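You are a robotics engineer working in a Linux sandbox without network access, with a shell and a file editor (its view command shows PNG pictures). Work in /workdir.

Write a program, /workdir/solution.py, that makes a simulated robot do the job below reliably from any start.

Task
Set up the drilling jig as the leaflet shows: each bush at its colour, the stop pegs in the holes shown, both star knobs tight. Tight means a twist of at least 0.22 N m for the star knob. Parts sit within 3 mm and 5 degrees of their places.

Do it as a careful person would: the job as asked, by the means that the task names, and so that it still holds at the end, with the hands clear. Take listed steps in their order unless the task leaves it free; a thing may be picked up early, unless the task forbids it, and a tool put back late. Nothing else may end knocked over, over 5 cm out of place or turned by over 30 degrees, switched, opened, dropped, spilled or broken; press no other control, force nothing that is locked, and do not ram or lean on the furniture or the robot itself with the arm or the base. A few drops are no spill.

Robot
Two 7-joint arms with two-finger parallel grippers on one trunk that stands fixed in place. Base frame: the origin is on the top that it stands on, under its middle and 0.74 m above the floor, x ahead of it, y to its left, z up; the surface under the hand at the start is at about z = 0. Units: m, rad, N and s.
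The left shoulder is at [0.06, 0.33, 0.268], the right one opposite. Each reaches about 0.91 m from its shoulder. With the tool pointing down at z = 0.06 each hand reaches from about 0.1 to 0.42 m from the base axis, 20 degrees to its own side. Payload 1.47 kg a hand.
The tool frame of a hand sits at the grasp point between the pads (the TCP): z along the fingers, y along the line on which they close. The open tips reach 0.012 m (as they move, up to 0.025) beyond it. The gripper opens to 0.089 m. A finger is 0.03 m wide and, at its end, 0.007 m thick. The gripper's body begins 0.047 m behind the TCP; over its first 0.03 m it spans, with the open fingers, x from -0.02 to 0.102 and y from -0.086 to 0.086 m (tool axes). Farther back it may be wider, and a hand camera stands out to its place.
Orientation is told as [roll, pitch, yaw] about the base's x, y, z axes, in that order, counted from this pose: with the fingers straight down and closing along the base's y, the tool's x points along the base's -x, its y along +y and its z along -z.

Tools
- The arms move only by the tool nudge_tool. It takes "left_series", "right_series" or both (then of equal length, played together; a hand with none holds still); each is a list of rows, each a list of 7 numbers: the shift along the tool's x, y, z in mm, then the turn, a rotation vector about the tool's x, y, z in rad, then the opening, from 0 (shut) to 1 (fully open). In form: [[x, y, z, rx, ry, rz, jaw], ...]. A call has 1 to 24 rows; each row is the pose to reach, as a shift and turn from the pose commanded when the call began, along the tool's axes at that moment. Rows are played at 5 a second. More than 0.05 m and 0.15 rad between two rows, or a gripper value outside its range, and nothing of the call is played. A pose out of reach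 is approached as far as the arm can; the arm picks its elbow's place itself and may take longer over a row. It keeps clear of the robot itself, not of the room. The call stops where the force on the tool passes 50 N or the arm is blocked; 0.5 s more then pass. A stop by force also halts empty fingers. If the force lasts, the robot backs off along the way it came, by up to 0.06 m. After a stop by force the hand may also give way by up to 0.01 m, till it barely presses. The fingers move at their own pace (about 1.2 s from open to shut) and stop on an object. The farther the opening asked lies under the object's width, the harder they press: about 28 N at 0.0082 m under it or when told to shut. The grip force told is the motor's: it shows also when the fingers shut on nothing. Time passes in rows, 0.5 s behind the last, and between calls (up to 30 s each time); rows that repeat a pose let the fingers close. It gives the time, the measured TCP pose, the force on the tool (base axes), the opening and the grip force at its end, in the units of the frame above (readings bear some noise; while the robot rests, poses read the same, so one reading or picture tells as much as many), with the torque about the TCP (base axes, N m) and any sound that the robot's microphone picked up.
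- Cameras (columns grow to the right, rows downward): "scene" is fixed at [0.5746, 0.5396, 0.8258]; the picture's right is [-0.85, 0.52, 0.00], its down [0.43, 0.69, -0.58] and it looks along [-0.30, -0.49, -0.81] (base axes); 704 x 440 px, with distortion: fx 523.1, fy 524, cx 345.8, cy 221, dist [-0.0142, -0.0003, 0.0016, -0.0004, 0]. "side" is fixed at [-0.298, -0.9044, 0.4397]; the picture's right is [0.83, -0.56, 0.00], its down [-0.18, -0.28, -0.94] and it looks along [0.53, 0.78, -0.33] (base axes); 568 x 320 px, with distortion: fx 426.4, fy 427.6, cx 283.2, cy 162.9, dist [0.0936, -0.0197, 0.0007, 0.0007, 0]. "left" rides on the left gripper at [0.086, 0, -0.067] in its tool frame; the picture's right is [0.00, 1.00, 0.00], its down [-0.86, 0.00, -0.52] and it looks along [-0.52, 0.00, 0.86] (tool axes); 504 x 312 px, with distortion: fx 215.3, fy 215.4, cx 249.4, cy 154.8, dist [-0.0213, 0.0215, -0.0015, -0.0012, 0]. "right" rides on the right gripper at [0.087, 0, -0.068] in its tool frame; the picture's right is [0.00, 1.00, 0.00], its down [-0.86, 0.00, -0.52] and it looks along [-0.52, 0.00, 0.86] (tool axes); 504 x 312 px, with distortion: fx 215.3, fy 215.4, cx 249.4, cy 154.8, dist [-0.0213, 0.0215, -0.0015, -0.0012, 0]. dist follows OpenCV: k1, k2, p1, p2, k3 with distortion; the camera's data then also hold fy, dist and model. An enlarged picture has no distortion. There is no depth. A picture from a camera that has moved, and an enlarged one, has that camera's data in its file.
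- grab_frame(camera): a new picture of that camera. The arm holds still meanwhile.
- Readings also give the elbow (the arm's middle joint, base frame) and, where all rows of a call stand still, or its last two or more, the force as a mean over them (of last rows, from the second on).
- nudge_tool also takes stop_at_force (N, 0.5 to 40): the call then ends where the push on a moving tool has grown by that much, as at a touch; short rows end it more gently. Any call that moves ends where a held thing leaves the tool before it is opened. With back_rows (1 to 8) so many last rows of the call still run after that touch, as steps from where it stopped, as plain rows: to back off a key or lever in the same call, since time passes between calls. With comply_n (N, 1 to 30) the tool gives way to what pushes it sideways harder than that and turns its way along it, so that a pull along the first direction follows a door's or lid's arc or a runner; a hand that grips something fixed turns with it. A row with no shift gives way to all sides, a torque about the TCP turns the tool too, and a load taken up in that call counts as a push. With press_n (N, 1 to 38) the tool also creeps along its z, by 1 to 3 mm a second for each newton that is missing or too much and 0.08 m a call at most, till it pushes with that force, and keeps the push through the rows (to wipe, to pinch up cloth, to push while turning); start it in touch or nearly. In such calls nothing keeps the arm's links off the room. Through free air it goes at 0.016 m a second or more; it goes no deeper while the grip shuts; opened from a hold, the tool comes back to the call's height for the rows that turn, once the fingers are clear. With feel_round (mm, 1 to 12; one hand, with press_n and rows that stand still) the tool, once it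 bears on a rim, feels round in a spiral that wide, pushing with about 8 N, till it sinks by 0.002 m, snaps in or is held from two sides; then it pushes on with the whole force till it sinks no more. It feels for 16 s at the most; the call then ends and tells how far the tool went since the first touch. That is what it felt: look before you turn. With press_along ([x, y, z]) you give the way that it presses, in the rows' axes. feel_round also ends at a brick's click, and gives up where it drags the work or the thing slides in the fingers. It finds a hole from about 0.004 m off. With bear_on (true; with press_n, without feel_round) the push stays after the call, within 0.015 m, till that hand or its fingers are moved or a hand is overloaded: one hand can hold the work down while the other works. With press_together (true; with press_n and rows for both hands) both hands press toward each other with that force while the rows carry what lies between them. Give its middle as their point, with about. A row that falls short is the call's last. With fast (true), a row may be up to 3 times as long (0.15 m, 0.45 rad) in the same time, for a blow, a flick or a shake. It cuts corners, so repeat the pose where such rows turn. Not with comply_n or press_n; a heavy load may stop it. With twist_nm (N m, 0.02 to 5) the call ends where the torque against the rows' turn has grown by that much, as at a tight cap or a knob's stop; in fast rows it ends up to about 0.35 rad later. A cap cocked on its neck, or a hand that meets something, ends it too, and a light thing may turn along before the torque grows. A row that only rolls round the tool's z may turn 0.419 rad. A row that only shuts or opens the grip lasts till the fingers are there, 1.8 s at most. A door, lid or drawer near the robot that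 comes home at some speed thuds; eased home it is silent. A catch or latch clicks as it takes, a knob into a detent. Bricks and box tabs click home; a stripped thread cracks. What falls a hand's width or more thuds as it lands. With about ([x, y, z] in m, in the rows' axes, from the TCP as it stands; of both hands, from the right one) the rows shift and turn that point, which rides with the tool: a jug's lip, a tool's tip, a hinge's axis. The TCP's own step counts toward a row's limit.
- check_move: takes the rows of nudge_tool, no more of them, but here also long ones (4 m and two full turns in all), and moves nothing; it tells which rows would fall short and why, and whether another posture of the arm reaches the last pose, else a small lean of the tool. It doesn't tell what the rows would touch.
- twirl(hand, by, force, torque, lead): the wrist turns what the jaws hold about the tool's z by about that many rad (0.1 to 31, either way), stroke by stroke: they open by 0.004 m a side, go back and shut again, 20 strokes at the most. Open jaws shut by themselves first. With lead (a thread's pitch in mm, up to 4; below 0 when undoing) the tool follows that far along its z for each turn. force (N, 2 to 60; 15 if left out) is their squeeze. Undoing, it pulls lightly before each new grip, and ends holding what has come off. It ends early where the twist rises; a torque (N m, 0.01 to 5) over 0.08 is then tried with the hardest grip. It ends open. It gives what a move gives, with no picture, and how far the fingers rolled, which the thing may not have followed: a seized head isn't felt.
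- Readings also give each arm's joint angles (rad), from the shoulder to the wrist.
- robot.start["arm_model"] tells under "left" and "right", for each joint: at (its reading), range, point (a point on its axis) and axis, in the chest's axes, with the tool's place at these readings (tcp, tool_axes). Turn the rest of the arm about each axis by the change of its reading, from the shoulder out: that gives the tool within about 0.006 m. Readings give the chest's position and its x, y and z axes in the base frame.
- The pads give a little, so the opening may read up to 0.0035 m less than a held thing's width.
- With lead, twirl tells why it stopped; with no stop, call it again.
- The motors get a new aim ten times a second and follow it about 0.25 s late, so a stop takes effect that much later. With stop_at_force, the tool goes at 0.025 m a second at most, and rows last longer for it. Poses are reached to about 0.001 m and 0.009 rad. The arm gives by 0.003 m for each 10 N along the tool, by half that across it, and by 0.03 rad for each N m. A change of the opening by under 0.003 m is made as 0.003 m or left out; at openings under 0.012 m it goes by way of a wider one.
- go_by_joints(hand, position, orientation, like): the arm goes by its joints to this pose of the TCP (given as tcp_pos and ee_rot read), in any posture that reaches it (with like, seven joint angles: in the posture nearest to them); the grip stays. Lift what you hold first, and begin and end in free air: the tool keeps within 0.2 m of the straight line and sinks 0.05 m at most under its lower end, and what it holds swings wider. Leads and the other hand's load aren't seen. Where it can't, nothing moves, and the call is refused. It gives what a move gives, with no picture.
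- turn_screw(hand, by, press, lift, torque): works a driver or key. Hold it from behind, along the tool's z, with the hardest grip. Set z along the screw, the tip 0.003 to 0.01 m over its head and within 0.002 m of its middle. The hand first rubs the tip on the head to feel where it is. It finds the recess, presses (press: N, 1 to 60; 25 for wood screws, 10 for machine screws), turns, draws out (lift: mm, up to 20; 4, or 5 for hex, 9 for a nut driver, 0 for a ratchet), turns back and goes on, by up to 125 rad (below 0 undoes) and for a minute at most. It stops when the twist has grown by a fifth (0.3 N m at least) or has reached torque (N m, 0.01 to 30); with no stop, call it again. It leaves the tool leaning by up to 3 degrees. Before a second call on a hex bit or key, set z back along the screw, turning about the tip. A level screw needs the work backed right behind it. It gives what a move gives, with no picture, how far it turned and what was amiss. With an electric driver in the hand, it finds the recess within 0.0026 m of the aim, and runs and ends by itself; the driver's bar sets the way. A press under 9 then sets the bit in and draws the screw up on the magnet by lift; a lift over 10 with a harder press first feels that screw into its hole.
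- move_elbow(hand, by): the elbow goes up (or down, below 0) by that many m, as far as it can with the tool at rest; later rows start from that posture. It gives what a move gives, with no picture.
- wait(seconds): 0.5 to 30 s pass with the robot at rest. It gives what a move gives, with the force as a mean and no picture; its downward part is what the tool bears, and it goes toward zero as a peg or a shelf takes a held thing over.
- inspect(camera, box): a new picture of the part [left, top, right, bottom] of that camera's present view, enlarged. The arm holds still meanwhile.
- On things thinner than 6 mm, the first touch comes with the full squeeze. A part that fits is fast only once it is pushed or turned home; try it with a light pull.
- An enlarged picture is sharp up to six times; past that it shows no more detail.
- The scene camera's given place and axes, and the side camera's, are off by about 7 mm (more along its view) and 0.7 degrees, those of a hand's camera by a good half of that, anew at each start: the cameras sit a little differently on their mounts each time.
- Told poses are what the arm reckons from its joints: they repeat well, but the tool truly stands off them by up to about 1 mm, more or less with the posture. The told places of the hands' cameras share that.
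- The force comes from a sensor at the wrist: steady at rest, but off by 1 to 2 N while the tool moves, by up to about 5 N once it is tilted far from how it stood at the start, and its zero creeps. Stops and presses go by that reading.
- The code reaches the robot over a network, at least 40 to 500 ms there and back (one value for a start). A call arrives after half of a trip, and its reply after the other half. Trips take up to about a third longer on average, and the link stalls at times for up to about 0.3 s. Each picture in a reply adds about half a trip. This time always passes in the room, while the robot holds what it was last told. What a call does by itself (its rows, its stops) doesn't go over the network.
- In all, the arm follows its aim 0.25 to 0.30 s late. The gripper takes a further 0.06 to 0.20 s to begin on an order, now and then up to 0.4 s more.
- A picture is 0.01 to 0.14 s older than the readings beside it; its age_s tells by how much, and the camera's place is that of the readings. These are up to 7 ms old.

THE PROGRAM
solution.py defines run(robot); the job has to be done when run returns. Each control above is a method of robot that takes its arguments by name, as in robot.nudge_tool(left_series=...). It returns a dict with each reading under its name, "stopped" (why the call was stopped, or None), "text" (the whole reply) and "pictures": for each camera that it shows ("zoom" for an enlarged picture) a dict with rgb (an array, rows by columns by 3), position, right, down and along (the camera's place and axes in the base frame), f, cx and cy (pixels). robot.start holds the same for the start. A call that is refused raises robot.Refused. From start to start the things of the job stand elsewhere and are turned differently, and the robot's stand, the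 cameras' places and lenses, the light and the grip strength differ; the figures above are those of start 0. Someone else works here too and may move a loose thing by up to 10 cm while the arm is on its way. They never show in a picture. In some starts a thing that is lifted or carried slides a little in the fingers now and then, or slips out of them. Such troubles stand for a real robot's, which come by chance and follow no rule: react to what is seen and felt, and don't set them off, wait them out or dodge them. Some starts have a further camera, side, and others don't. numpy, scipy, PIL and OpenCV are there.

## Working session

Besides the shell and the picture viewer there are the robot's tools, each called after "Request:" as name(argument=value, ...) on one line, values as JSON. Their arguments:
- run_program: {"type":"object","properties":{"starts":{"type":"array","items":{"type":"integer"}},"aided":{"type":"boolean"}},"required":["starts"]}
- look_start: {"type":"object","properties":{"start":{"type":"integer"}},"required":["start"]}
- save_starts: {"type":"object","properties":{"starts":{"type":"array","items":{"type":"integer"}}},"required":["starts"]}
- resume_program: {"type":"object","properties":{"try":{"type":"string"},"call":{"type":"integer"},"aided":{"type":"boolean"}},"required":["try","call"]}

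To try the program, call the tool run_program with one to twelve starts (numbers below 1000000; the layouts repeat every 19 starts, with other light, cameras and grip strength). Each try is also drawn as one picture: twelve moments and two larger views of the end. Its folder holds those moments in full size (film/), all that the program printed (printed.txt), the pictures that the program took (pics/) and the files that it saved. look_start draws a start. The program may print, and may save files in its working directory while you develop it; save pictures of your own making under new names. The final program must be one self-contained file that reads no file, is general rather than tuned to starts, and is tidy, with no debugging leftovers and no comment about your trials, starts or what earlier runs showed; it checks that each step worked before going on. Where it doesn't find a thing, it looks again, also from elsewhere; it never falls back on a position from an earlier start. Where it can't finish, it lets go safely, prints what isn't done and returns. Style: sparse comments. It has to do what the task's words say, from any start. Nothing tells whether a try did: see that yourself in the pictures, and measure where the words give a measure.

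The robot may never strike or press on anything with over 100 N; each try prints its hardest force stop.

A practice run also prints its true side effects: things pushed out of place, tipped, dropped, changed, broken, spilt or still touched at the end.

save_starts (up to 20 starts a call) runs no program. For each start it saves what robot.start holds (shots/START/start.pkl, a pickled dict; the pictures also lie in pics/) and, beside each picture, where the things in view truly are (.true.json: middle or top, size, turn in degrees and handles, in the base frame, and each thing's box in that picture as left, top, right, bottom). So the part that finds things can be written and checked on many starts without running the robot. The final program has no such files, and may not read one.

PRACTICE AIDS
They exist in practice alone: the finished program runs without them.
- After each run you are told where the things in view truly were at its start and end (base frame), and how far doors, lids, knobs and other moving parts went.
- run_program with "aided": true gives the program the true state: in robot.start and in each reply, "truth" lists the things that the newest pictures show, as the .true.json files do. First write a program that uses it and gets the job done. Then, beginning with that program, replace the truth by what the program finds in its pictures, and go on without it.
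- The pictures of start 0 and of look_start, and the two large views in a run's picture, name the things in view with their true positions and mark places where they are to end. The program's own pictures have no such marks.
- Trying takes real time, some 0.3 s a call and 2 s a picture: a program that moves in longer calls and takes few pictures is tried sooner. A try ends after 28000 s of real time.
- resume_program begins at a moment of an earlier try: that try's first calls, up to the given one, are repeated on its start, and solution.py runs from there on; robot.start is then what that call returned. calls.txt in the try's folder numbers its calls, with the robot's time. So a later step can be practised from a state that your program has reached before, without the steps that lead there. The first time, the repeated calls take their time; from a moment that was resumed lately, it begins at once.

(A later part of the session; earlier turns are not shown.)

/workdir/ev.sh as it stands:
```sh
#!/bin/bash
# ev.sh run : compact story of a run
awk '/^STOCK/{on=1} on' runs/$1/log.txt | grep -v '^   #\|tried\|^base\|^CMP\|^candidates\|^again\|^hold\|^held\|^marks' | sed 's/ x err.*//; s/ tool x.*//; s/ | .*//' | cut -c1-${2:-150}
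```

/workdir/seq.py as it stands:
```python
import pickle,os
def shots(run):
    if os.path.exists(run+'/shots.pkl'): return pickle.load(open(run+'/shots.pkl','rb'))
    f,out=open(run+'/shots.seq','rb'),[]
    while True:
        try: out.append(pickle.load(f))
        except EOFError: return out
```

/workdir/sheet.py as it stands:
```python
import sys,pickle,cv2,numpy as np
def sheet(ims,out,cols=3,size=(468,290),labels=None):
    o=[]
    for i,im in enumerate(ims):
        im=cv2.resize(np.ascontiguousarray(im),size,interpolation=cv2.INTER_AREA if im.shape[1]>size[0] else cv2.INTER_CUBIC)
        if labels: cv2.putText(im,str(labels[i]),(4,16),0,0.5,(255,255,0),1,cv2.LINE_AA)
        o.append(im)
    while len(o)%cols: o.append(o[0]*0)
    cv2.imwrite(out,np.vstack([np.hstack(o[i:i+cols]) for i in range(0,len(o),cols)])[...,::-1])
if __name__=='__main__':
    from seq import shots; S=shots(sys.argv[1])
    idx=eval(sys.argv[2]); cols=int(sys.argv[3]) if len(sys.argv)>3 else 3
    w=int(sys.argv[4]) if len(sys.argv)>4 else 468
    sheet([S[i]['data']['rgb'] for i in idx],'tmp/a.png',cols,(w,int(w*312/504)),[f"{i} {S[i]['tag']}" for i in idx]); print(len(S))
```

```bash
cd /workdir && python3 sheet.py runs/022_start155 "[98,198,199,201,94,97]" 3 560; ls runs/022_start155; sed -n '/STEP washer (10, -100, 62.0) 1/,/STEP knob/p' runs/022_start167/log.txt | grep -v "tried\|check_move" | cut -c1-260 | sed -n '8,60p'
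```

```text
404
calls.txt
err.pkl
film
film.png
log.txt
pics
printed.txt
shots.seq
solution.py
      truth [([390.0, 351.0, 1.0], 0), ([365.0, 50.0, 63.0], 0)]
plans washer 6 1.06 l g0.80 lean0.00 gap38 r0.331 tw-0.1 | 1.06 l g0.80 lean0.00 gap38 r0.331 tw0.2 | 1.27 l g1.03 lean0.00 gap38 r0.323 tw-0.1
   #563 l nudge_tool 1.1s t=853.3 4  p [390.6 350.6  95.8] F [ 0.  -0.1 -0.4] gap 0.0 
   #565 l nudge_tool 1.3s t=855.4 2  p [390.5 350.6  95.8] F [ 0.  -0.1 -0.3] gap 58.4 
   #566 l picture 121 pick.look_again zoom 4.2
again washer 0.88 [-0.053 -0.002  0.   ] 0.0
   #567 l nudge_tool 2.1s t=859.2 8 {'stop_at_force': 5} p [389.7 350.7  26.2] F [ 0.2 -0.3 -0.2] gap 38.4 
   #568 l nudge_tool 0.9s t=860.9 8 {'stop_at_force': 2} p [389.9 350.8  24.4] F [ 0.1 -0.4  0.1] gap 38.4 stopped in row 6 (left hand): touch [line]
   #569 l nudge_tool 1.7s t=862.5 2  p [390.2 350.9  25.4] F [-0.5 -0.6  2.9] gap 23.9 
   #570 l picture 122 pick.note_hold zoom 6.0
hold washer 0.87 0.96 [-0.511  0.126 -0.017] [-0.008 -0.79   0.082]
   #571 l nudge_tool 2.7s t=864.2 3 {'stop_at_force': 35} p [390.1 350.7  46.5] F [ 0.1 -0.4 -0.4] gap 23.9 
   #572 l nudge_tool 1.9s t=865.2 2  p [390.1 350.6  86. ] F [ 0.1 -0.5 -0.3] gap 23.9 
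   #574 l nudge_tool 1.7s t=866.4 2  p [389.6 350.3 150. ] F [ 0.  -0.4 -0.4] gap 23.9 
   #575 l go_by_joints 4.7s t=869.1 0  p [ 366.5 -149.2  150.2] F [ 0.1 -0.5 -0.5] gap 23.9 q [ 0.99  0.4   0.01  1.74 -0.    1.    0.22] 
   #576 l nudge_tool 2.3s t=870.8 1  p [ 365.5 -149.9  143.2] F [ 0.  -0.1 -0.3] gap 23.9 
   #578 l picture 123 bring.has_slid zoom 4.2
held washer 0.86 [-0.28  -0.017  0.329] [ 0.001 -0.197  0.   ] across 0.03 along 0.43
   #579 l picture 124 bring.bring zoom 1.5
base 0.94 [0.033 0.11  0.047] 0.02
   #580 l nudge_tool 1.3s t=872.0 1  p [ 365.6 -150.1  138.8] F [-0.1 -0.1 -0.4] gap 23.9 
   #581 l nudge_tool 3.2s t=874.0 4 {'stop_at_force': 4} p [ 366.  -149.5  101.8] F [ 0.  -0.5 -0.2] gap 23.9 
   #582 l nudge_tool 1.5s t=875.1 2  p [ 366.  -149.4  102.1] F [-0.1 -0.6 -0.3] gap 23.9 
   #583 l nudge_tool 2.2s t=876.6 7 {'stop_at_force': 3} p [ 365.6 -149.4   97.6] F [-0.2 -0.5 -0.1] gap 23.9 stopped in row 4 (left hand): touch [line]
   #584 l nudge_tool 1.5s t=877.6 2  p [ 366.  -149.4   97.9] F [-0.1 -0.3 -0.1] gap 23.9 
   #585 l nudge_tool 1.6s t=878.6 2  p [ 365.9 -149.4   97.9] F [-0.5  0.6  2.2] gap 23.9 
   #586 l nudge_tool 1.5s t=879.7 2  p [ 365.9 -149.4   97.8] F [-0.9  1.2  4. ] gap 23.9 
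   #587 l nudge_tool 1.7s t=880.7 2  p [ 364.7 -148.9   94.3] F [ 0.3 -2.1 -0.4] gap 23.9 
   #588 l nudge_tool 1.6s t=881.7 2  p [ 365.5 -149.2   94. ] F [ 0.1 -0.9 -0.3] gap 23.9 
   #589 l nudge_tool 1.6s t=882.5 4 {'stop_at_force': 3} p [ 365.4 -149.7   94.2] F [-1.7 -2.2 -0.1] gap 7.1 stopped in row 1 (left hand): touch [line]
   #590 l nudge_tool 1.1s t=883.5 2  p [ 365.4 -149.7   94.2] F [-0.3 -3.3 -0.8] gap 7.1 
   #591 l nudge_tool 1.2s t=884.5 2  p [ 365.4 -149.7   94.2] F [-1.2  0.6  2.5] gap 7.1 
>> probe washer [-0.311 -0.151  6.708] depth 4.3 tool x [ 0.709 -0.705]
   #592 l nudge_tool 1.3s t=885.7 2  p [ 365.3 -149.8   94.2] F [ 0.5 -0.1 -0.1] gap 7.1 
>> in washer [-0.411 -0.251  6.708] 6.7 x err -0.11 y err 0.47
   #593 l nudge_tool 1.0s t=886.8 2  p [ 365.3 -149.8   94.2] F [-0.3 -0.1  0.1] gap 7.1 
>> in washer [-0.411 -0.251  6.708] 6.7 x err -0.11 y err 0.47
TROUBLE the washer did not find its way in
   #594 l wait 1.2s t=888.0 0 {'seconds': 0.7} p [ 365.3 -149.8   94.2] F [ 0.  -0.2 -0.3] gap 7.1 
   #595 l nudge_tool 0.9s t=889.0 2  p [ 365.2 -149.8   94.2] F [ 0.2 -0.5 -0.5] gap 7.1 
   #596 l nudge_tool 1.3s t=890.5 8 {'stop_at_force': 25} p [ 365.2 -149.8   94.2] F [-0.1 -0.4 -0.3] gap 7.1 stopped in row 2 (left hand): touch [line]
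   #597 r wait 1.1s t=891.7 0 {'seconds': 0.7} p [ 200.2 -329.5  559.8] F [ 0.3 -1.5  0.6] gap 66.5 
STEP washer (10, -100, 62.0) 2
   #599 l nudge_tool 0.9s t=892.9 3  p [ 364.9 -149.6   94.7] F [ 0.4  0.3 -0.2] gap 7.1 stopped in row 2 (left hand): the force on the tool passed its limit at 56 N (the readings are from after the stop) [=meas]
TROUBLE the left arm was stopped on its way: stopped in row 2 (left hand): the force on the tool passed its limit at 56 N (the readings are from after the stop); the commanded pose is now the measured one
   #600 l wait 1.1s t=894.1 0 {'seconds': 0.7} p [ 364.9 -149.6   94.7] F [-0.4  0.5  1. ] gap 7.1 
   #601 l nudge_tool 1.0s t=895.2 2  p [ 364.9 -149.6   94.7] F [ 0.2 -0.9  0.2] gap 7.1 
   #602 l nudge_tool 1.4s t=896.6 8 {'stop_at_force': 25} p [ 364.9 -149.6   94.7] F [ 0.3 -0.9 -0.7] gap 7.1 stopped in row 3 (left hand): touch [line]
   #603 l nudge_tool 0.9s t=897.6 2  p [ 364.9 -149.6   94.7] F [ 0.2 -0.5 -0.6] gap 7.1 
   #604 l nudge_tool 1.0s t=898.9 2  p [ 364.9 -149.6   94.7] F [ 0.  -0.1 -0.1] gap 15.2 
   #605 l nudge_tool 2.7s t=902.5 8 {'stop_at_force': 10} p [ 365.5 -149.9  169.8] F [ 0.1 -0.4 -0.2] gap 15.2 
   #606 r wait 0.9s t=903.8 0 {'seconds': 0.7} p [ 200.2 -329.5  559.8] F [ 0.4 -1.3  0.6] gap 66.5 
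STEP washer (10, -100, 62.0) 3
```

View /workdir/tmp/a.png

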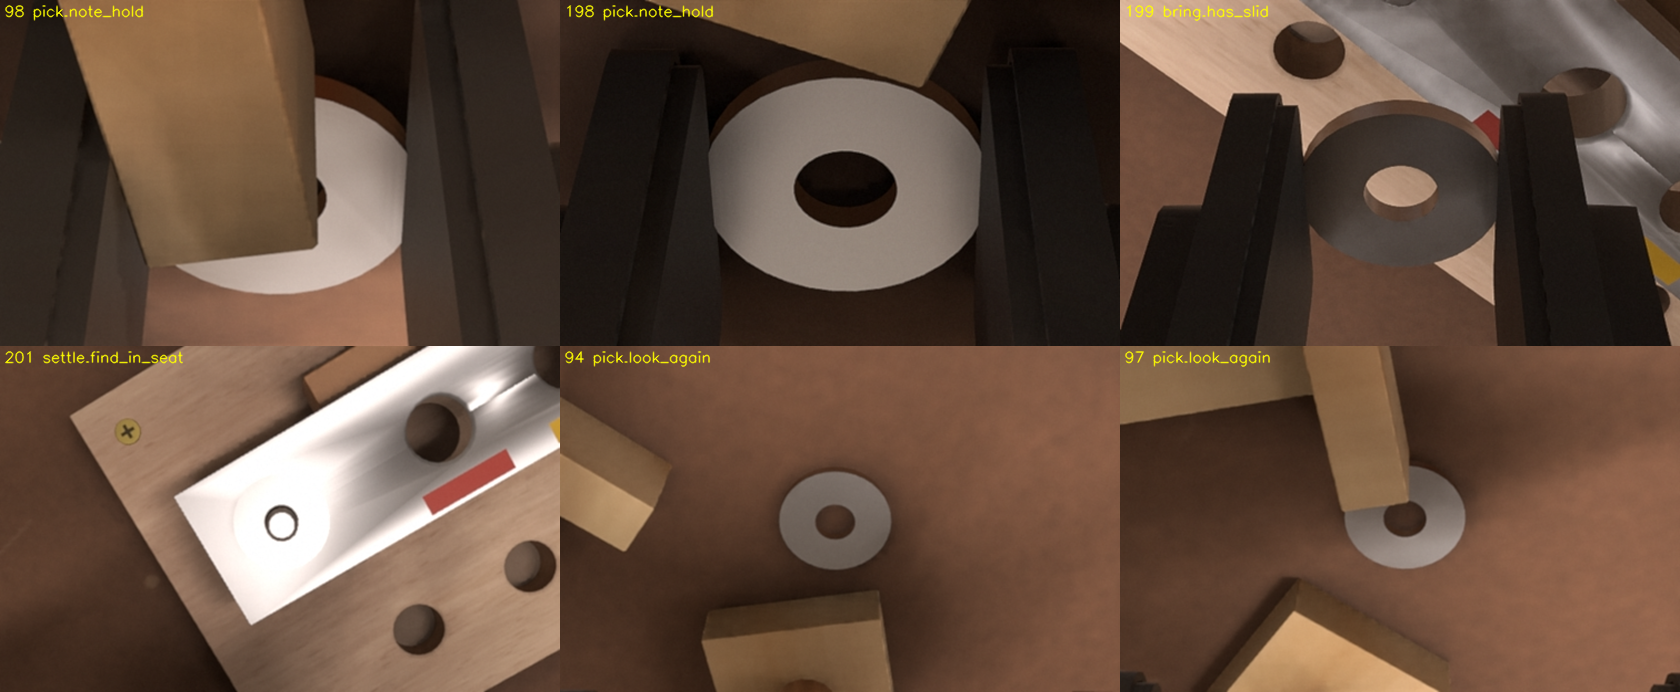

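```bash
cd /workdir && ./ev.sh 022_start168 170 | awk '/STEP knob/{on=1} on' | grep -v "^FOUND \(holder\|green\|blue\|yellow\|peg\)\|refused" | uniq | head -90; grep -n "passed its limit" runs/022_start168/log.txt | cut -c1-250; tail -30 runs/022_start168/printed.txt | cut -c1-200
```

```text
STEP knob (10, 100, 64.5) 0
plans knob 176 0.01 l g0.00 lean0.00 gap49 r0.222 tw0.0
DROPPED knob from [295.769 267.534 173.858] [ 0.638  0.77  -0.   ]
TROUBLE dropped for practice
STEP knob (10, 100, 64.5) 1
>> seen knob 0.14 0.06 [-0.039 -0.005 -0.633] 0.1 49.5
>> seen knob 0.2 0.32 [-0.132  0.065  9.525] 0.5 19.8
FOUND knob 0.56 [315.746 259.752  35.798] tilt 89 yaw -39
      truth [([320.0, 265.0, 35.0], 90), ([151.0, -37.0, 13.0], 0)]
plans knob 14 6.14 l g0.55 lean1.57 gap39 r0.258 tw-0.4
TROUBLE the star knob could not be lifted
STEP knob (10, 100, 64.5) 2
FOUND knob 0.58 [316.353 262.573  36.044] tilt 55 yaw -74
      truth [([319.0, 267.0, 32.0], 54), ([151.0, -37.0, 13.0], 0)]
plans knob 0 
TROUBLE no grip on the star knob can be reached
STEP knob (10, 100, 64.5) 3
FOUND knob 0.58 [315.764 262.602  36.165] tilt 55 yaw -74
      truth [([319.0, 267.0, 32.0], 54), ([151.0, -37.0, 13.0], 0)]
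plans knob 3 4.43 l g1.53 lean0.45 gap43 r0.256 tw-1.4
STEP knob (10, 100, 64.5) 4
plans knob 1 5.43 r g2.43 lean0.90 gap43 r0.637 tw0.1
STEP knob (10, 100, 64.5) 5
plans knob 0 
TROUBLE no grip on the star knob can be reached
STEP knob (10, 100, 64.5) 6
FOUND knob 0.58 [315.778 262.262  35.841] tilt 55 yaw -74
      truth [([319.0, 267.0, 32.0], 54), ([151.0, -37.0, 13.0], 0)]
plans knob 1 5.55 r g2.43 lean0.90 gap43 r0.636 tw0.2
>> set down [-0.123 -0.117  5.297]
TROUBLE there is no place to set the star knob down
STEP knob (10, 100, 64.5) 7
>> set down [-0.823  0.083  4.397]
TROUBLE there is no place to set the star knob down
STEP knob (10, 100, 64.5) 8
>> set down [-0.523  0.083  4.697]
TROUBLE there is no place to set the star knob down
RESULT FAILED knob the star knob could not be put in its place
>> set down [-0.447 -0.038  1.936]
STEP knob (10, -100, 64.5) 0
plans knob 24 0.01 l g0.00 lean0.00 gap49 r0.379 tw0.2
>> probe knob [-0.12   0.216 -3.082]
RESULT ok knob
STEP red (0, 54, 0.5) 0
plans red 24 0.50 l g0.00 lean0.00 gap36 r0.512 tw-0.2
TROUBLE the left arm was stopped on its way: stopped (left hand): the held thing left the tool; the commanded pose is now the measured one
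STEP red (0, 54, 0.5) 1
FOUND red 0.74 [402.12   80.674  11.072] tilt 90 yaw 85
      truth [([403.0, 87.0, 11.0], 90)]
plans red 28 4.62 l g2.03 lean0.90 gap36 r0.427 tw2.2
STEP red (0, 54, 0.5) 2
plans red 26 5.38 l g2.43 lean0.90 gap36 r0.429 tw2.2
TROUBLE the red bush is no longer where it was
STEP red (0, 54, 0.5) 3
FOUND red 0.69 [402.125  80.889  11.013] tilt 90 yaw 86
      truth [([403.0, 87.0, 11.0], 90)]
plans red 28 4.62 l g2.03 lean0.90 gap36 r0.427 tw2.1
STEP red (0, 54, 0.5) 4
plans red 26 5.44 r g2.43 lean0.90 gap30 r0.528 tw0.6
STEP red (0, 54, 0.5) 5
plans red 28 4.90 l g2.03 lean0.90 gap30 r0.429 tw2.1
STEP red (0, 54, 0.5) 6
plans red 30 5.39 r g2.43 lean0.90 gap30 r0.529 tw0.6
STEP red (0, 54, 0.5) 7
plans red 26 5.75 l g0.00 lean1.90 gap36 r0.423 tw-1.0
STEP red (0, 54, 0.5) 8
plans red 28 4.64 r g2.03 lean0.90 gap36 r0.530 tw0.6
RESULT FAILED red the red bush could not be put in its place
STEP yellow (0, 18, 0.5) 0
plans yellow 26 2.33 r g0.83 lean0.30 gap36 r0.456 tw-1.0
>> probe yellow [-0.273 -0.041 10.228] depth 3.3
>> in yellow [-0.273 -0.141  6.628] 6.7
>> seen yellow 0.85 0.95 [-0.115 -0.333  6.668] 1.2 -0.0
>> pressed yellow -0.2 [-0.406 -0.269 -0.159]
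>> seen yellow 0.6 0.95 [-0.199  0.816 -0.134] 2.7 0.0
RESULT ok yellow
STEP green (0, -18, 0.5) 0
plans green 32 0.57 l g0.00 lean0.00 gap36 r0.543 tw0.1
>> probe green [0.026 0.439 9.321] depth 4.2
>> in green [0.226 0.139 6.421] 6.4
>> seen green 0.72 0.96 [-0.146  0.339  6.074] 1.1 0.0
>> pressed green -0.1 [-0.368  0.631 -0.059]
>> seen green 0.76 0.96 [ 0.012 -0.077  0.663] 0.3 -0.0
RESULT ok green
STEP blue (0, -54, 0.5) 0
plans blue 12 0.03 l g0.00 lean0.00 gap36 r0.443 tw-0.7
>> probe blue [ 0.046  0.116 11.369] depth 2.1
>> in blue [0.346 0.516 7.269] 7.3
>> seen blue 0.75 0.96 [0.019 0.232 7.481] 0.7 0.0
>> pressed blue -0.1 [-0.83   0.431 -0.059]
684:   #424 l nudge_tool 1.7s t=642.6 4 {'stop_at_force': 35} p [315.3 313.9  44.9] F [-0.6  0.   2.3] gap 0.0 stopped in row 2 (left hand): the force on the tool passed its limit at 69 N (the readings are from after the stop) [=meas]
Trying again: dropped for practice.
Trying again: dropped for practice.
Trying again: dropped for practice.
Trying again: the washer could not be lifted.
Trying again: the fingers missed the washer.
Trying again: the washer did not find its way in.
Trying again: dropped for practice.
Trying again: the star knob could not be lifted.
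Trying again: no grip on the star knob can be reached.
Trying again: no grip on the star knob can be reached.
Trying again: there is no place to set the star knob down.
Trying again: there is no place to set the star knob down.
Trying again: there is no place to set the star knob down.
Trying again: the left arm was stopped on its way: stopped (left hand): the held thing left the tool; the commanded pose is now the measured one.
Trying again: the red bush is no longer where it was.
Trying again: dropped for practice.
The jig is set up.
```

```bash
cd /workdir && grep -n "washer is no longer" -B16 runs/022_start155/log.txt | cut -c1-200; python3 - <<'E'
from seq import shots
S=shots('runs/022_start155')
last=None
for i,s in enumerate(S):
    w=[tuple(round(x*1e3) for x in t['centre'])+(t['tilt'],) for t in s['truth'] or [] if 'washer' in t['name'] and 'holder' not in t['name']]
    for x in w:
        if 270<x[0]<310 and 310<x[1]<350 and x!=last: print(i,s['tag'],s['call'],x); last=x
E
```

```text
955-      tried peg 0.12 0.17 [-29.932 309.274  11.332] 93
956-      tried knob 0.1 0.01 [ -3.817 338.91   17.788] 89
957-      tried knob 0.1 0.04 [ -0.05  338.093  18.027] 89
958-      tried knob 0.1 0.03 [ -3.33  327.195  17.822] 57
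959-      tried washer 0.16 0.03 [ -1.383 335.271  24.075] 0
960-plans washer 64 0.13 l g0.00 lean0.00 gap38 r0.218 tw0.2 | 0.13 l g0.00 lean0.00 gap38 r0.218 tw-0.0 | 0.36 l g0.23 lean0.00 gap38 r0.211 tw-0.6
961-   !! refused go_by_joints go_by_joints was refused: it found no way there; nothing moved
962-   !! refused go_by_joints go_by_joints was refused: it found no way there; nothing moved
963-   !! refused go_by_joints go_by_joints was refused: it found no way there; nothing moved
964-   !! refused go_by_joints go_by_joints was refused: it found no way there; nothing moved
965-   !! refused go_by_joints go_by_joints was refused: it found no way there; nothing moved
966-   #549 l go_by_joints 4.7s t=935.3 0  p [285.1 337.3 114.8] F [-0.2  0.3  0. ] gap 12.3 q [-0.04 -0.77  0.01  3.01  0.01  0.9  -0.04] 
967-   #551 l nudge_tool 1.5s t=937.4 2  p [285.3 337.5 115.1] F [-0.2  0.   0.2] gap 57.7 
968-   #552 l picture 149 pick.look_again zoom 4.2
969-      tried washer 0.56 0.4 [306.156 328.142  23.25 ] 0
970-again washer 0.0 [-0.507 -1.352  0.   ] 0.0
971:TROUBLE the washer is no longer where it was
0 find_plate.overview 6 (278, 337, 23, 0)
149 pick.look_again 552 (301, 328, 13, 180)
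```

```bash
cd /workdir && python3 sheet.py runs/022_start155 "[92,95,101,149,150,151]" 3 560; cp tmp/a.png tmp/b.png; sed -n '660,700p' runs/022_start168/log.txt | grep -v "tried" | cut -c1-230; python3 - <<'E'
from seq import shots
S=shots('runs/022_start155')
for i,s in enumerate(S[85:152],85):
    w=[tuple(round(x*1e3) for x in t['centre'])+(t['tilt'],) for t in s['truth'] or [] if 'washer' in t['name']]
    if w: print(i,s['tag'],s['call'],w)
E
```

```text
404
   #409 l picture 94 pursue.examine zoom 3.2
FOUND washer 0.78 [316.763 314.103  23.25 ] tilt 0 yaw 0
      truth [([316.0, 314.0, 19.0], 0), ([365.0, 350.0, 63.0], 0)]
plans washer 16 0.38 l g0.00 lean0.00 gap38 r0.257 tw0.1 | 0.39 l g0.00 lean0.00 gap38 r0.257 tw-0.2 | 0.58 l g0.40 lean0.00 gap38 r0.257 tw0.1
   #411 l nudge_tool 1.0s t=615.4 3  p [316.4 314.  115.1] F [-0.3 -0.3 -0.1] gap 0.0 
   #413 l nudge_tool 1.3s t=617.2 2  p [316.7 314.  114.8] F [-0.4 -0.4 -0.1] gap 58.0 
   #414 l picture 95 pick.look_again zoom 4.3
again washer 0.92 [-1.88  -0.521 -4.   ] 0.0
STEP washer (10, -100, 62.0) 2
plans washer 12 1.31 l g0.80 lean0.00 gap38 r0.256 tw0.1 | 1.31 l g0.80 lean0.00 gap38 r0.256 tw-0.2 | 1.54 l g1.03 lean0.00 gap38 r0.264 tw0.1
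   #416 l nudge_tool 1.6s t=633.2 1  p [314.8 314.1 114.1] F [-0.4 -0.3 -0.1] gap 58.0 
   #418 l nudge_tool 0.7s t=634.3 2  p [314.8 314.1 114. ] F [-0.5 -0.3 -0.1] gap 58.0 
   #419 l picture 96 pick.look_again zoom 4.4
again washer 0.88 [0.148 0.174 0.   ] 0.0
   #420 l nudge_tool 2.8s t=638.1 8 {'stop_at_force': 5} p [314.8 313.9  44. ] F [ 0.2 -0.3  0.2] gap 38.0 
   #421 l nudge_tool 1.4s t=640.0 9 {'stop_at_force': 2} p [314.6 313.9  42.2] F [-0.5 -0.2  0.6] gap 38.0 stopped in row 7 (left hand): touch [line]
   #422 l nudge_tool 2.6s t=641.6 2  p [315.2 313.7  43.5] F [-0.5 -0.9  2.7] gap 23.2 
   #423 l picture 97 pick.note_hold zoom 6.0
   #424 l nudge_tool 1.7s t=642.6 4 {'stop_at_force': 35} p [315.3 313.9  44.9] F [-0.6  0.   2.3] gap 0.0 stopped in row 2 (left hand): the force on the tool passed its limit at 69 N (the readings are from after the stop) [=meas]
TROUBLE the washer could not be lifted
   #425 l wait 2.1s t=643.9 0 {'seconds': 0.7} p [315.3 313.9  44.9] F [-0.3  0.1  2.4] gap 0.0 
   #426 l nudge_tool 1.5s t=644.9 2  p [315.3 313.9  44.9] F [-0.3  0.   2.5] gap 0.0 
   #427 l nudge_tool 0.9s t=645.8 8 {'stop_at_force': 25} p [314.4 313.8  55. ] F [-0.5 -0.1 -0.1] gap 0.0 stopped in row 2 (left hand): the held thing left the tool [=meas]
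   #428 r wait 0.7s t=647.0 0 {'seconds': 0.7} p [ 200.2 -330.5  559.9] F [ 0.7  0.3 -0.1] gap 66.0 
STEP washer (10, -100, 62.0) 3
   #430 l nudge_tool 0.8s t=648.4 3  p [314.1 314.  150.2] F [-0.5 -0.3 -0.2] gap 0.0 
   #431 l go_by_joints 0.8s t=649.5 0  p [322.6 313.6 267.8] F [-0.2 -0.3 -0.1] gap 0.0 q [ 0.06 -0.97 -0.    2.71  0.    1.2  -0.  ] 
   #432 l picture 98 glance.overview zoom 1.0
candidates washer [(0.77, [319.0, 315.0, 34.0])]
   #434 l nudge_tool 1.0s t=651.2 3  p [315.5 315.4 151.2] F [-0.4 -0.5  0. ] gap 0.0 
   #435 l picture 99 pursue.examine zoom 3.7
85 pick.look_again 330 [(278, 337, 23, 0), (308, 300, 23, 0), (293, 319, 13, 0)]
86 pick.note_hold 333 [(278, 337, 23, 0), (308, 300, 23, 0), (293, 319, 13, 0)]
87 bring.has_slid 341 [(278, 337, 23, 0), (308, 300, 23, 0), (293, 319, 13, 0)]
88 bring.bring 342 [(278, 337, 23, 0), (308, 300, 23, 0), (293, 319, 13, 0)]
89 settle.find_in_seat 356 [(278, 337, 23, 0), (308, 300, 23, 0), (293, 319, 13, 0)]
90 pick.look_again 360 [(278, 337, 23, 0), (308, 300, 23, 0), (293, 319, 13, 0)]
91 pick.note_hold 363 [(278, 337, 23, 0), (308, 300, 23, 0), (293, 319, 13, 0)]
92 glance.overview 374 [(278, 337, 23, 0), (323, 260, 1, 0), (293, 319, 13, 0)]
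93 pursue.examine 376 [(278, 337, 23, 0), (323, 260, 1, 0), (293, 319, 13, 0)]
94 pick.look_again 383 [(278, 337, 23, 0), (323, 260, 1, 0), (293, 319, 13, 0)]
95 glance.overview 395 [(278, 337, 23, 0), (346, 270, 1, 0), (293, 319, 13, 0)]
96 pursue.examine 397 [(278, 337, 23, 0), (346, 270, 1, 0), (293, 319, 13, 0)]
97 pick.look_again 402 [(278, 337, 23, 0), (346, 270, 1, 0), (293, 319, 13, 0)]
98 pick.note_hold 406 [(278, 337, 23, 0), (346, 271, 1, 0), (293, 319, 13, 0)]
99 settle.find_in_seat 422 [(278, 337, 23, 0), (347, 278, 1, 0), (293, 319, 13, 0)]
100 settle.find_in_seat 425 [(278, 337, 23, 0), (347, 278, 1, 0), (293, 319, 13, 0)]
101 glance.overview 428 [(278, 337, 23, 0), (347, 278, 1, 0), (293, 319, 13, 0)]
102 pursue.examine 430 [(278, 337, 23, 0), (347, 278, 1, 0), (293, 319, 13, 0)]
103 confirmed.examine 432 [(278, 337, 23, 0), (347, 278, 1, 0), (293, 319, 13, 0)]
104 glance.overview 434 [(278, 337, 23, 0), (347, 278, 1, 0), (293, 319, 13, 0)]
105 pursue.examine 436 [(278, 337, 23, 0), (347, 278, 1, 0), (293, 319, 13, 0)]
106 confirmed.examine 439 [(278, 337, 23, 0), (347, 278, 1, 0), (293, 319, 13, 0)]
107 glance.overview 441 [(278, 337, 23, 0), (347, 278, 1, 0), (293, 319, 13, 0)]
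108 glance.overview 443 [(278, 337, 23, 0), (347, 278, 1, 0), (293, 319, 13, 0)]
109 glance.overview 445 [(278, 337, 23, 0), (347, 278, 1, 0), (293, 319, 13, 0)]
110 glance.overview 447 [(278, 337, 23, 0), (347, 278, 1, 0), (293, 319, 13, 0)]
111 glance.overview 450 [(278, 337, 23, 0), (347, 278, 1, 0)]
112 glance.overview 452 [(278, 337, 23, 0), (347, 278, 1, 0)]
113 glance.overview 454 [(278, 337, 23, 0), (347, 278, 1, 0)]
114 glance.overview 456 [(278, 337, 23, 0), (347, 278, 1, 0)]
115 pursue.examine 459 [(278, 337, 23, 0), (347, 278, 1, 0), (293, 319, 13, 0)]
116 confirmed.examine 461 [(278, 337, 23, 0), (347, 278, 1, 0), (293, 319, 13, 0)]
117 pursue.examine 463 [(278, 337, 23, 0), (347, 278, 1, 0), (293, 319, 13, 0)]
118 confirmed.examine 465 [(278, 337, 23, 0), (347, 278, 1, 0), (293, 319, 13, 0)]
119 pursue.examine 469 [(278, 337, 23, 0), (347, 278, 1, 0)]
120 pursue.examine 474 [(278, 337, 23, 0), (347, 278, 1, 0), (293, 319, 13, 0)]
121 pursue.examine 477 [(278, 337, 23, 0), (347, 278, 1, 0), (293, 319, 13, 0)]
122 pursue.examine 481 [(278, 337, 23, 0), (347, 278, 1, 0)]
123 glance.overview 486 [(278, 337, 23, 0), (347, 278, 1, 0), (293, 319, 13, 0)]
124 glance.overview 488 [(278, 337, 23, 0), (347, 278, 1, 0)]
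125 glance.overview 490 [(278, 337, 23, 0), (347, 278, 1, 0)]
126 glance.overview 492 [(278, 337, 23, 0), (347, 278, 1, 0), (293, 319, 13, 0)]
127 glance.overview 495 [(278, 337, 23, 0), (347, 278, 1, 0)]
128 glance.overview 497 [(278, 337, 23, 0), (347, 278, 1, 0)]
129 glance.overview 499 [(278, 337, 23, 0), (347, 278, 1, 0)]
130 glance.overview 501 [(278, 337, 23, 0), (347, 278, 1, 0)]
131 pursue.examine 504 [(278, 337, 23, 0), (347, 278, 1, 0), (293, 319, 13, 0)]
132 confirmed.examine 506 [(278, 337, 23, 0), (347, 278, 1, 0), (293, 319, 13, 0)]
133 pursue.examine 509 [(278, 337, 23, 0), (347, 278, 1, 0)]
134 pursue.examine 512 [(278, 337, 23, 0), (347, 278, 1, 0), (293, 319, 13, 0)]
135 pursue.examine 515 [(278, 337, 23, 0), (347, 278, 1, 0), (293, 319, 13, 0)]
136 pursue.examine 518 [(278, 337, 23, 0), (347, 278, 1, 0)]
137 glance.overview 521 [(278, 337, 23, 0), (347, 278, 1, 0), (293, 319, 13, 0)]
138 glance.overview 523 [(278, 337, 23, 0), (347, 278, 1, 0), (293, 319, 13, 0)]
139 glance.overview 525 [(278, 337, 23, 0), (347, 278, 1, 0)]
140 glance.overview 527 [(278, 337, 23, 0), (347, 278, 1, 0), (293, 319, 13, 0)]
141 glance.overview 530 [(278, 337, 23, 0), (347, 278, 1, 0)]
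142 glance.overview 532 [(278, 337, 23, 0), (347, 278, 1, 0)]
143 glance.overview 534 [(278, 337, 23, 0), (347, 278, 1, 0)]
144 glance.overview 536 [(278, 337, 23, 0), (347, 278, 1, 0)]
145 pursue.examine 539 [(278, 337, 23, 0), (347, 278, 1, 0), (293, 319, 13, 0)]
146 pursue.examine 542 [(278, 337, 23, 0), (347, 278, 1, 0), (293, 319, 13, 0)]
147 pursue.examine 545 [(278, 337, 23, 0), (347, 278, 1, 0)]
148 pursue.examine 548 [(278, 337, 23, 0), (347, 278, 1, 0), (293, 319, 13, 0)]
149 pick.look_again 552 [(301, 328, 13, 180), (347, 278, 1, 0), (292, 317, 13, 0)]
150 glance.overview 559 [(301, 328, 13, 180), (347, 278, 1, 0), (292, 317, 13, 0)]
151 pursue.examine 561 [(301, 328, 13, 180), (347, 278, 1, 0), (292, 317, 13, 0)]
```

View /workdir/tmp/b.png

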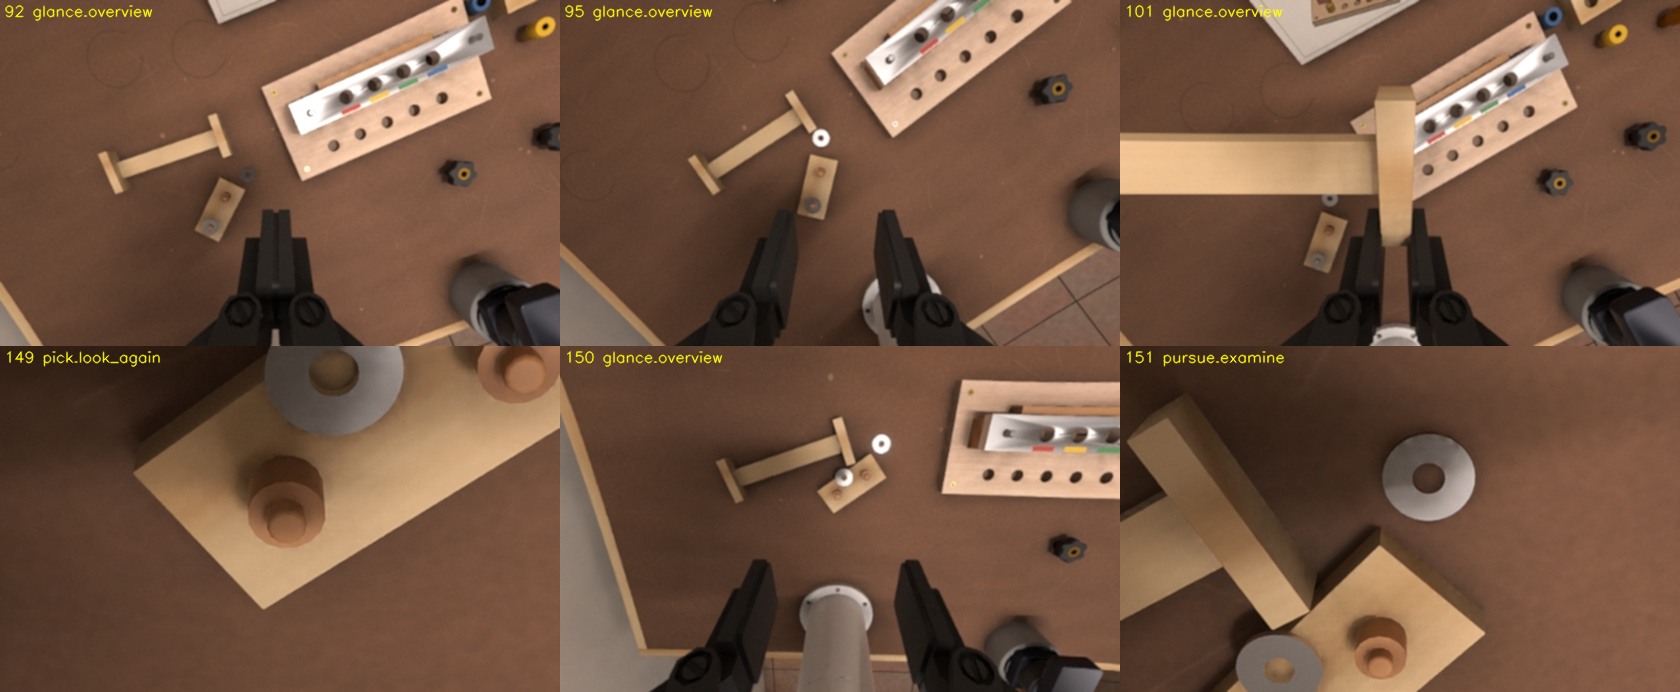

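```bash
cd /workdir && sed -n '/STEP red (0, 54, 0.5) 0/,/STEP yellow/p' runs/022_start168/log.txt | grep -v "check_move\|go_by_joints [0-9]\|nudge_tool\|candidates" | cut -c1-200 | head -90
```

```text
STEP red (0, 54, 0.5) 0
plans red 24 0.50 l g0.00 lean0.00 gap36 r0.512 tw-0.2 | 0.50 l g0.00 lean0.00 gap36 r0.512 tw-0.5 | 0.68 l g0.40 lean0.00 gap36 r0.512 tw-0.2
   #691 l picture 155 pick.look_again zoom 2.6
again red 0.92 [-1.242  0.921  0.   ] 0.0
   #694 l picture 156 pick.note_hold zoom 4.7
hold red 0.66 0.69 [0.03  0.108 0.008] [0.128 0.242 0.087]
TROUBLE the left arm was stopped on its way: stopped (left hand): the held thing left the tool; the commanded pose is now the measured one
   #700 l wait 1.2s t=1085.6 0 {'seconds': 0.7} p [404.8 131.6 231.1] F [-0.2 -0.6 -0.3] gap 0.0 
   #701 r wait 0.8s t=1086.9 0 {'seconds': 0.7} p [ 200.3 -330.1  559.5] F [ 0.1  0.6 -0.4] gap 65.6 
STEP red (0, 54, 0.5) 1
   #704 l picture 157 glance.overview zoom 1.0
   #706 l picture 158 pursue.examine zoom 2.5
      tried red 0.58 0.84 [402.12   80.674  11.072] 90
      tried red 0.54 0.49 [402.373  81.768  11.991] 80
      tried red 0.53 0.57 [402.111  81.017  11.161] 88
      tried red 0.45 0.5 [402.369  81.743  12.046] 78
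   #708 l picture 159 confirmed.examine zoom 2.5
      tried red 0.61 0.61 [402.607  79.007  12.087] 76
      tried red 0.47 0.62 [402.629  81.448  11.145] 88
      tried red 0.46 0.38 [405.42   77.914  12.098] 77
FOUND red 0.74 [402.12   80.674  11.072] tilt 90 yaw 85
      truth [([403.0, 87.0, 11.0], 90)]
plans red 28 4.62 l g2.03 lean0.90 gap36 r0.427 tw2.2 | 4.64 r g2.03 lean0.90 gap36 r0.529 tw0.6 | 5.15 l g2.43 lean0.90 gap36 r0.428 tw2.2
   #715 l picture 160 pick.look_again zoom 3.5
again red 0.65 [0.884 0.863 2.301] 5.5
STEP red (0, 54, 0.5) 2
plans red 26 5.38 l g2.43 lean0.90 gap36 r0.429 tw2.2 | 5.41 r g2.43 lean0.90 gap36 r0.528 tw0.6 | 5.70 l g0.00 lean1.57 gap36 r0.425 tw-1.0
   #720 l picture 161 pick.look_again zoom 3.4
      tried red 0.53 0.35 [402.699  80.822  11.034] 89
      tried red 0.5 0.38 [402.738  82.213  11.97 ] 80
      tried red 0.5 0.37 [403.076  81.887  11.017] 91
      tried red 0.46 0.34 [402.353  78.618   6.3  ] 180
      tried red 0.43 0.27 [402.552  76.827  20.2  ] 0
      tried red 0.42 0.39 [402.628  81.292  11.939] 81
again red 0.41 [-0.283 -0.079  0.317] 0.6
TROUBLE the red bush is no longer where it was
   #721 l wait 1.3s t=1114.1 0 {'seconds': 0.7} p [399.   23.7  82.8] F [-0.4 -0.6 -0.1] gap 56.0 
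   #724 r wait 0.7s t=1120.0 0 {'seconds': 0.7} p [ 200.3 -330.   559.5] F [ 0.1  0.4 -0.3] gap 65.6 
STEP red (0, 54, 0.5) 3
   #726 l picture 162 glance.overview zoom 1.0
   #728 l picture 163 pursue.examine zoom 2.7
      tried red 0.64 0.78 [402.125  80.889  11.013] 90
      tried red 0.49 0.68 [402.422  81.81   11.581] 86
      tried red 0.48 0.47 [402.504  80.241  11.98 ] 80
      tried red 0.47 0.56 [402.117  80.975  11.041] 91
   #730 l picture 164 confirmed.examine zoom 2.5
      tried red 0.63 0.57 [402.474  77.665  12.13 ] 76
      tried red 0.5 0.61 [402.513  81.293  11.132] 88
      tried red 0.48 0.46 [405.694  78.555  12.157] 76
FOUND red 0.69 [402.125  80.889  11.013] tilt 90 yaw 86
      truth [([403.0, 87.0, 11.0], 90)]
plans red 28 4.62 l g2.03 lean0.90 gap36 r0.427 tw2.1 | 4.64 r g2.03 lean0.90 gap36 r0.530 tw0.6 | 5.14 l g2.43 lean0.90 gap36 r0.427 tw2.1
   #737 l picture 165 pick.look_again zoom 3.5
again red 0.64 [0.624 0.383 2.31 ] 5.4
STEP red (0, 54, 0.5) 4
plans red 26 5.44 r g2.43 lean0.90 gap30 r0.528 tw0.6 | 5.42 l g2.43 lean0.90 gap30 r0.429 tw2.2 | 5.70 l g0.00 lean1.57 gap36 r0.425 tw-1.0
   #745 r picture 166 pick.look_again zoom 3.6
      tried red 0.5 0.75 [404.126  79.272  11.076] 89
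      tried red 0.47 0.28 [404.058  74.608  20.2  ] 0
      tried red 0.47 0.31 [404.207  77.936   6.3  ] 180
      tried red 0.46 0.48 [404.121  79.465  11.125] 88
      tried red 0.45 0.34 [404.237  81.115  12.063] 78
      tried red 0.41 0.31 [403.985  77.649  12.109] 78
again red 0.66 [ 1.316 -1.999 -2.763] 6.9
STEP red (0, 54, 0.5) 5
plans red 28 4.90 l g2.03 lean0.90 gap30 r0.429 tw2.1 | 4.92 r g2.03 lean0.90 gap30 r0.530 tw0.6 | 5.47 l g2.43 lean0.90 gap30 r0.430 tw2.2
   #753 l picture 167 pick.look_again zoom 3.5
again red 0.59 [-0.169  1.911  1.912] 5.0
STEP red (0, 54, 0.5) 6
plans red 30 5.39 r g2.43 lean0.90 gap30 r0.529 tw0.6 | 5.37 l g2.43 lean0.90 gap30 r0.429 tw2.2 | 5.68 l g0.00 lean1.57 gap36 r0.425 tw-1.0
   #761 r picture 168 pick.look_again zoom 3.7
again red 0.59 [ 0.302 -0.842  2.621] 6.0
STEP red (0, 54, 0.5) 7
plans red 26 5.75 l g0.00 lean1.90 gap36 r0.423 tw-1.0 | 5.93 l g0.00 lean1.57 gap36 r0.427 tw-1.0 | 6.06 l g0.00 lean1.57 gap36 r0.427 tw2.1
   #769 l picture 169 pick.look_again zoom 3.2
again red 0.83 [-1.973  0.727 -3.67 ] 9.0
STEP red (0, 54, 0.5) 8
plans red 28 4.64 r g2.03 lean0.90 gap36 r0.530 tw0.6 | 4.61 l g2.03 lean0.90 gap36 r0.427 tw2.1 | 5.14 r g2.43 lean0.90 gap36 r0.529 tw0.6
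   #777 r picture 170 pick.look_again zoom 3.8
again red 0.66 [ 1.78  -0.963  2.207] 5.6
RESULT FAILED red the red bush could not be put in its place
STEP yellow (0, 18, 0.5) 0
```

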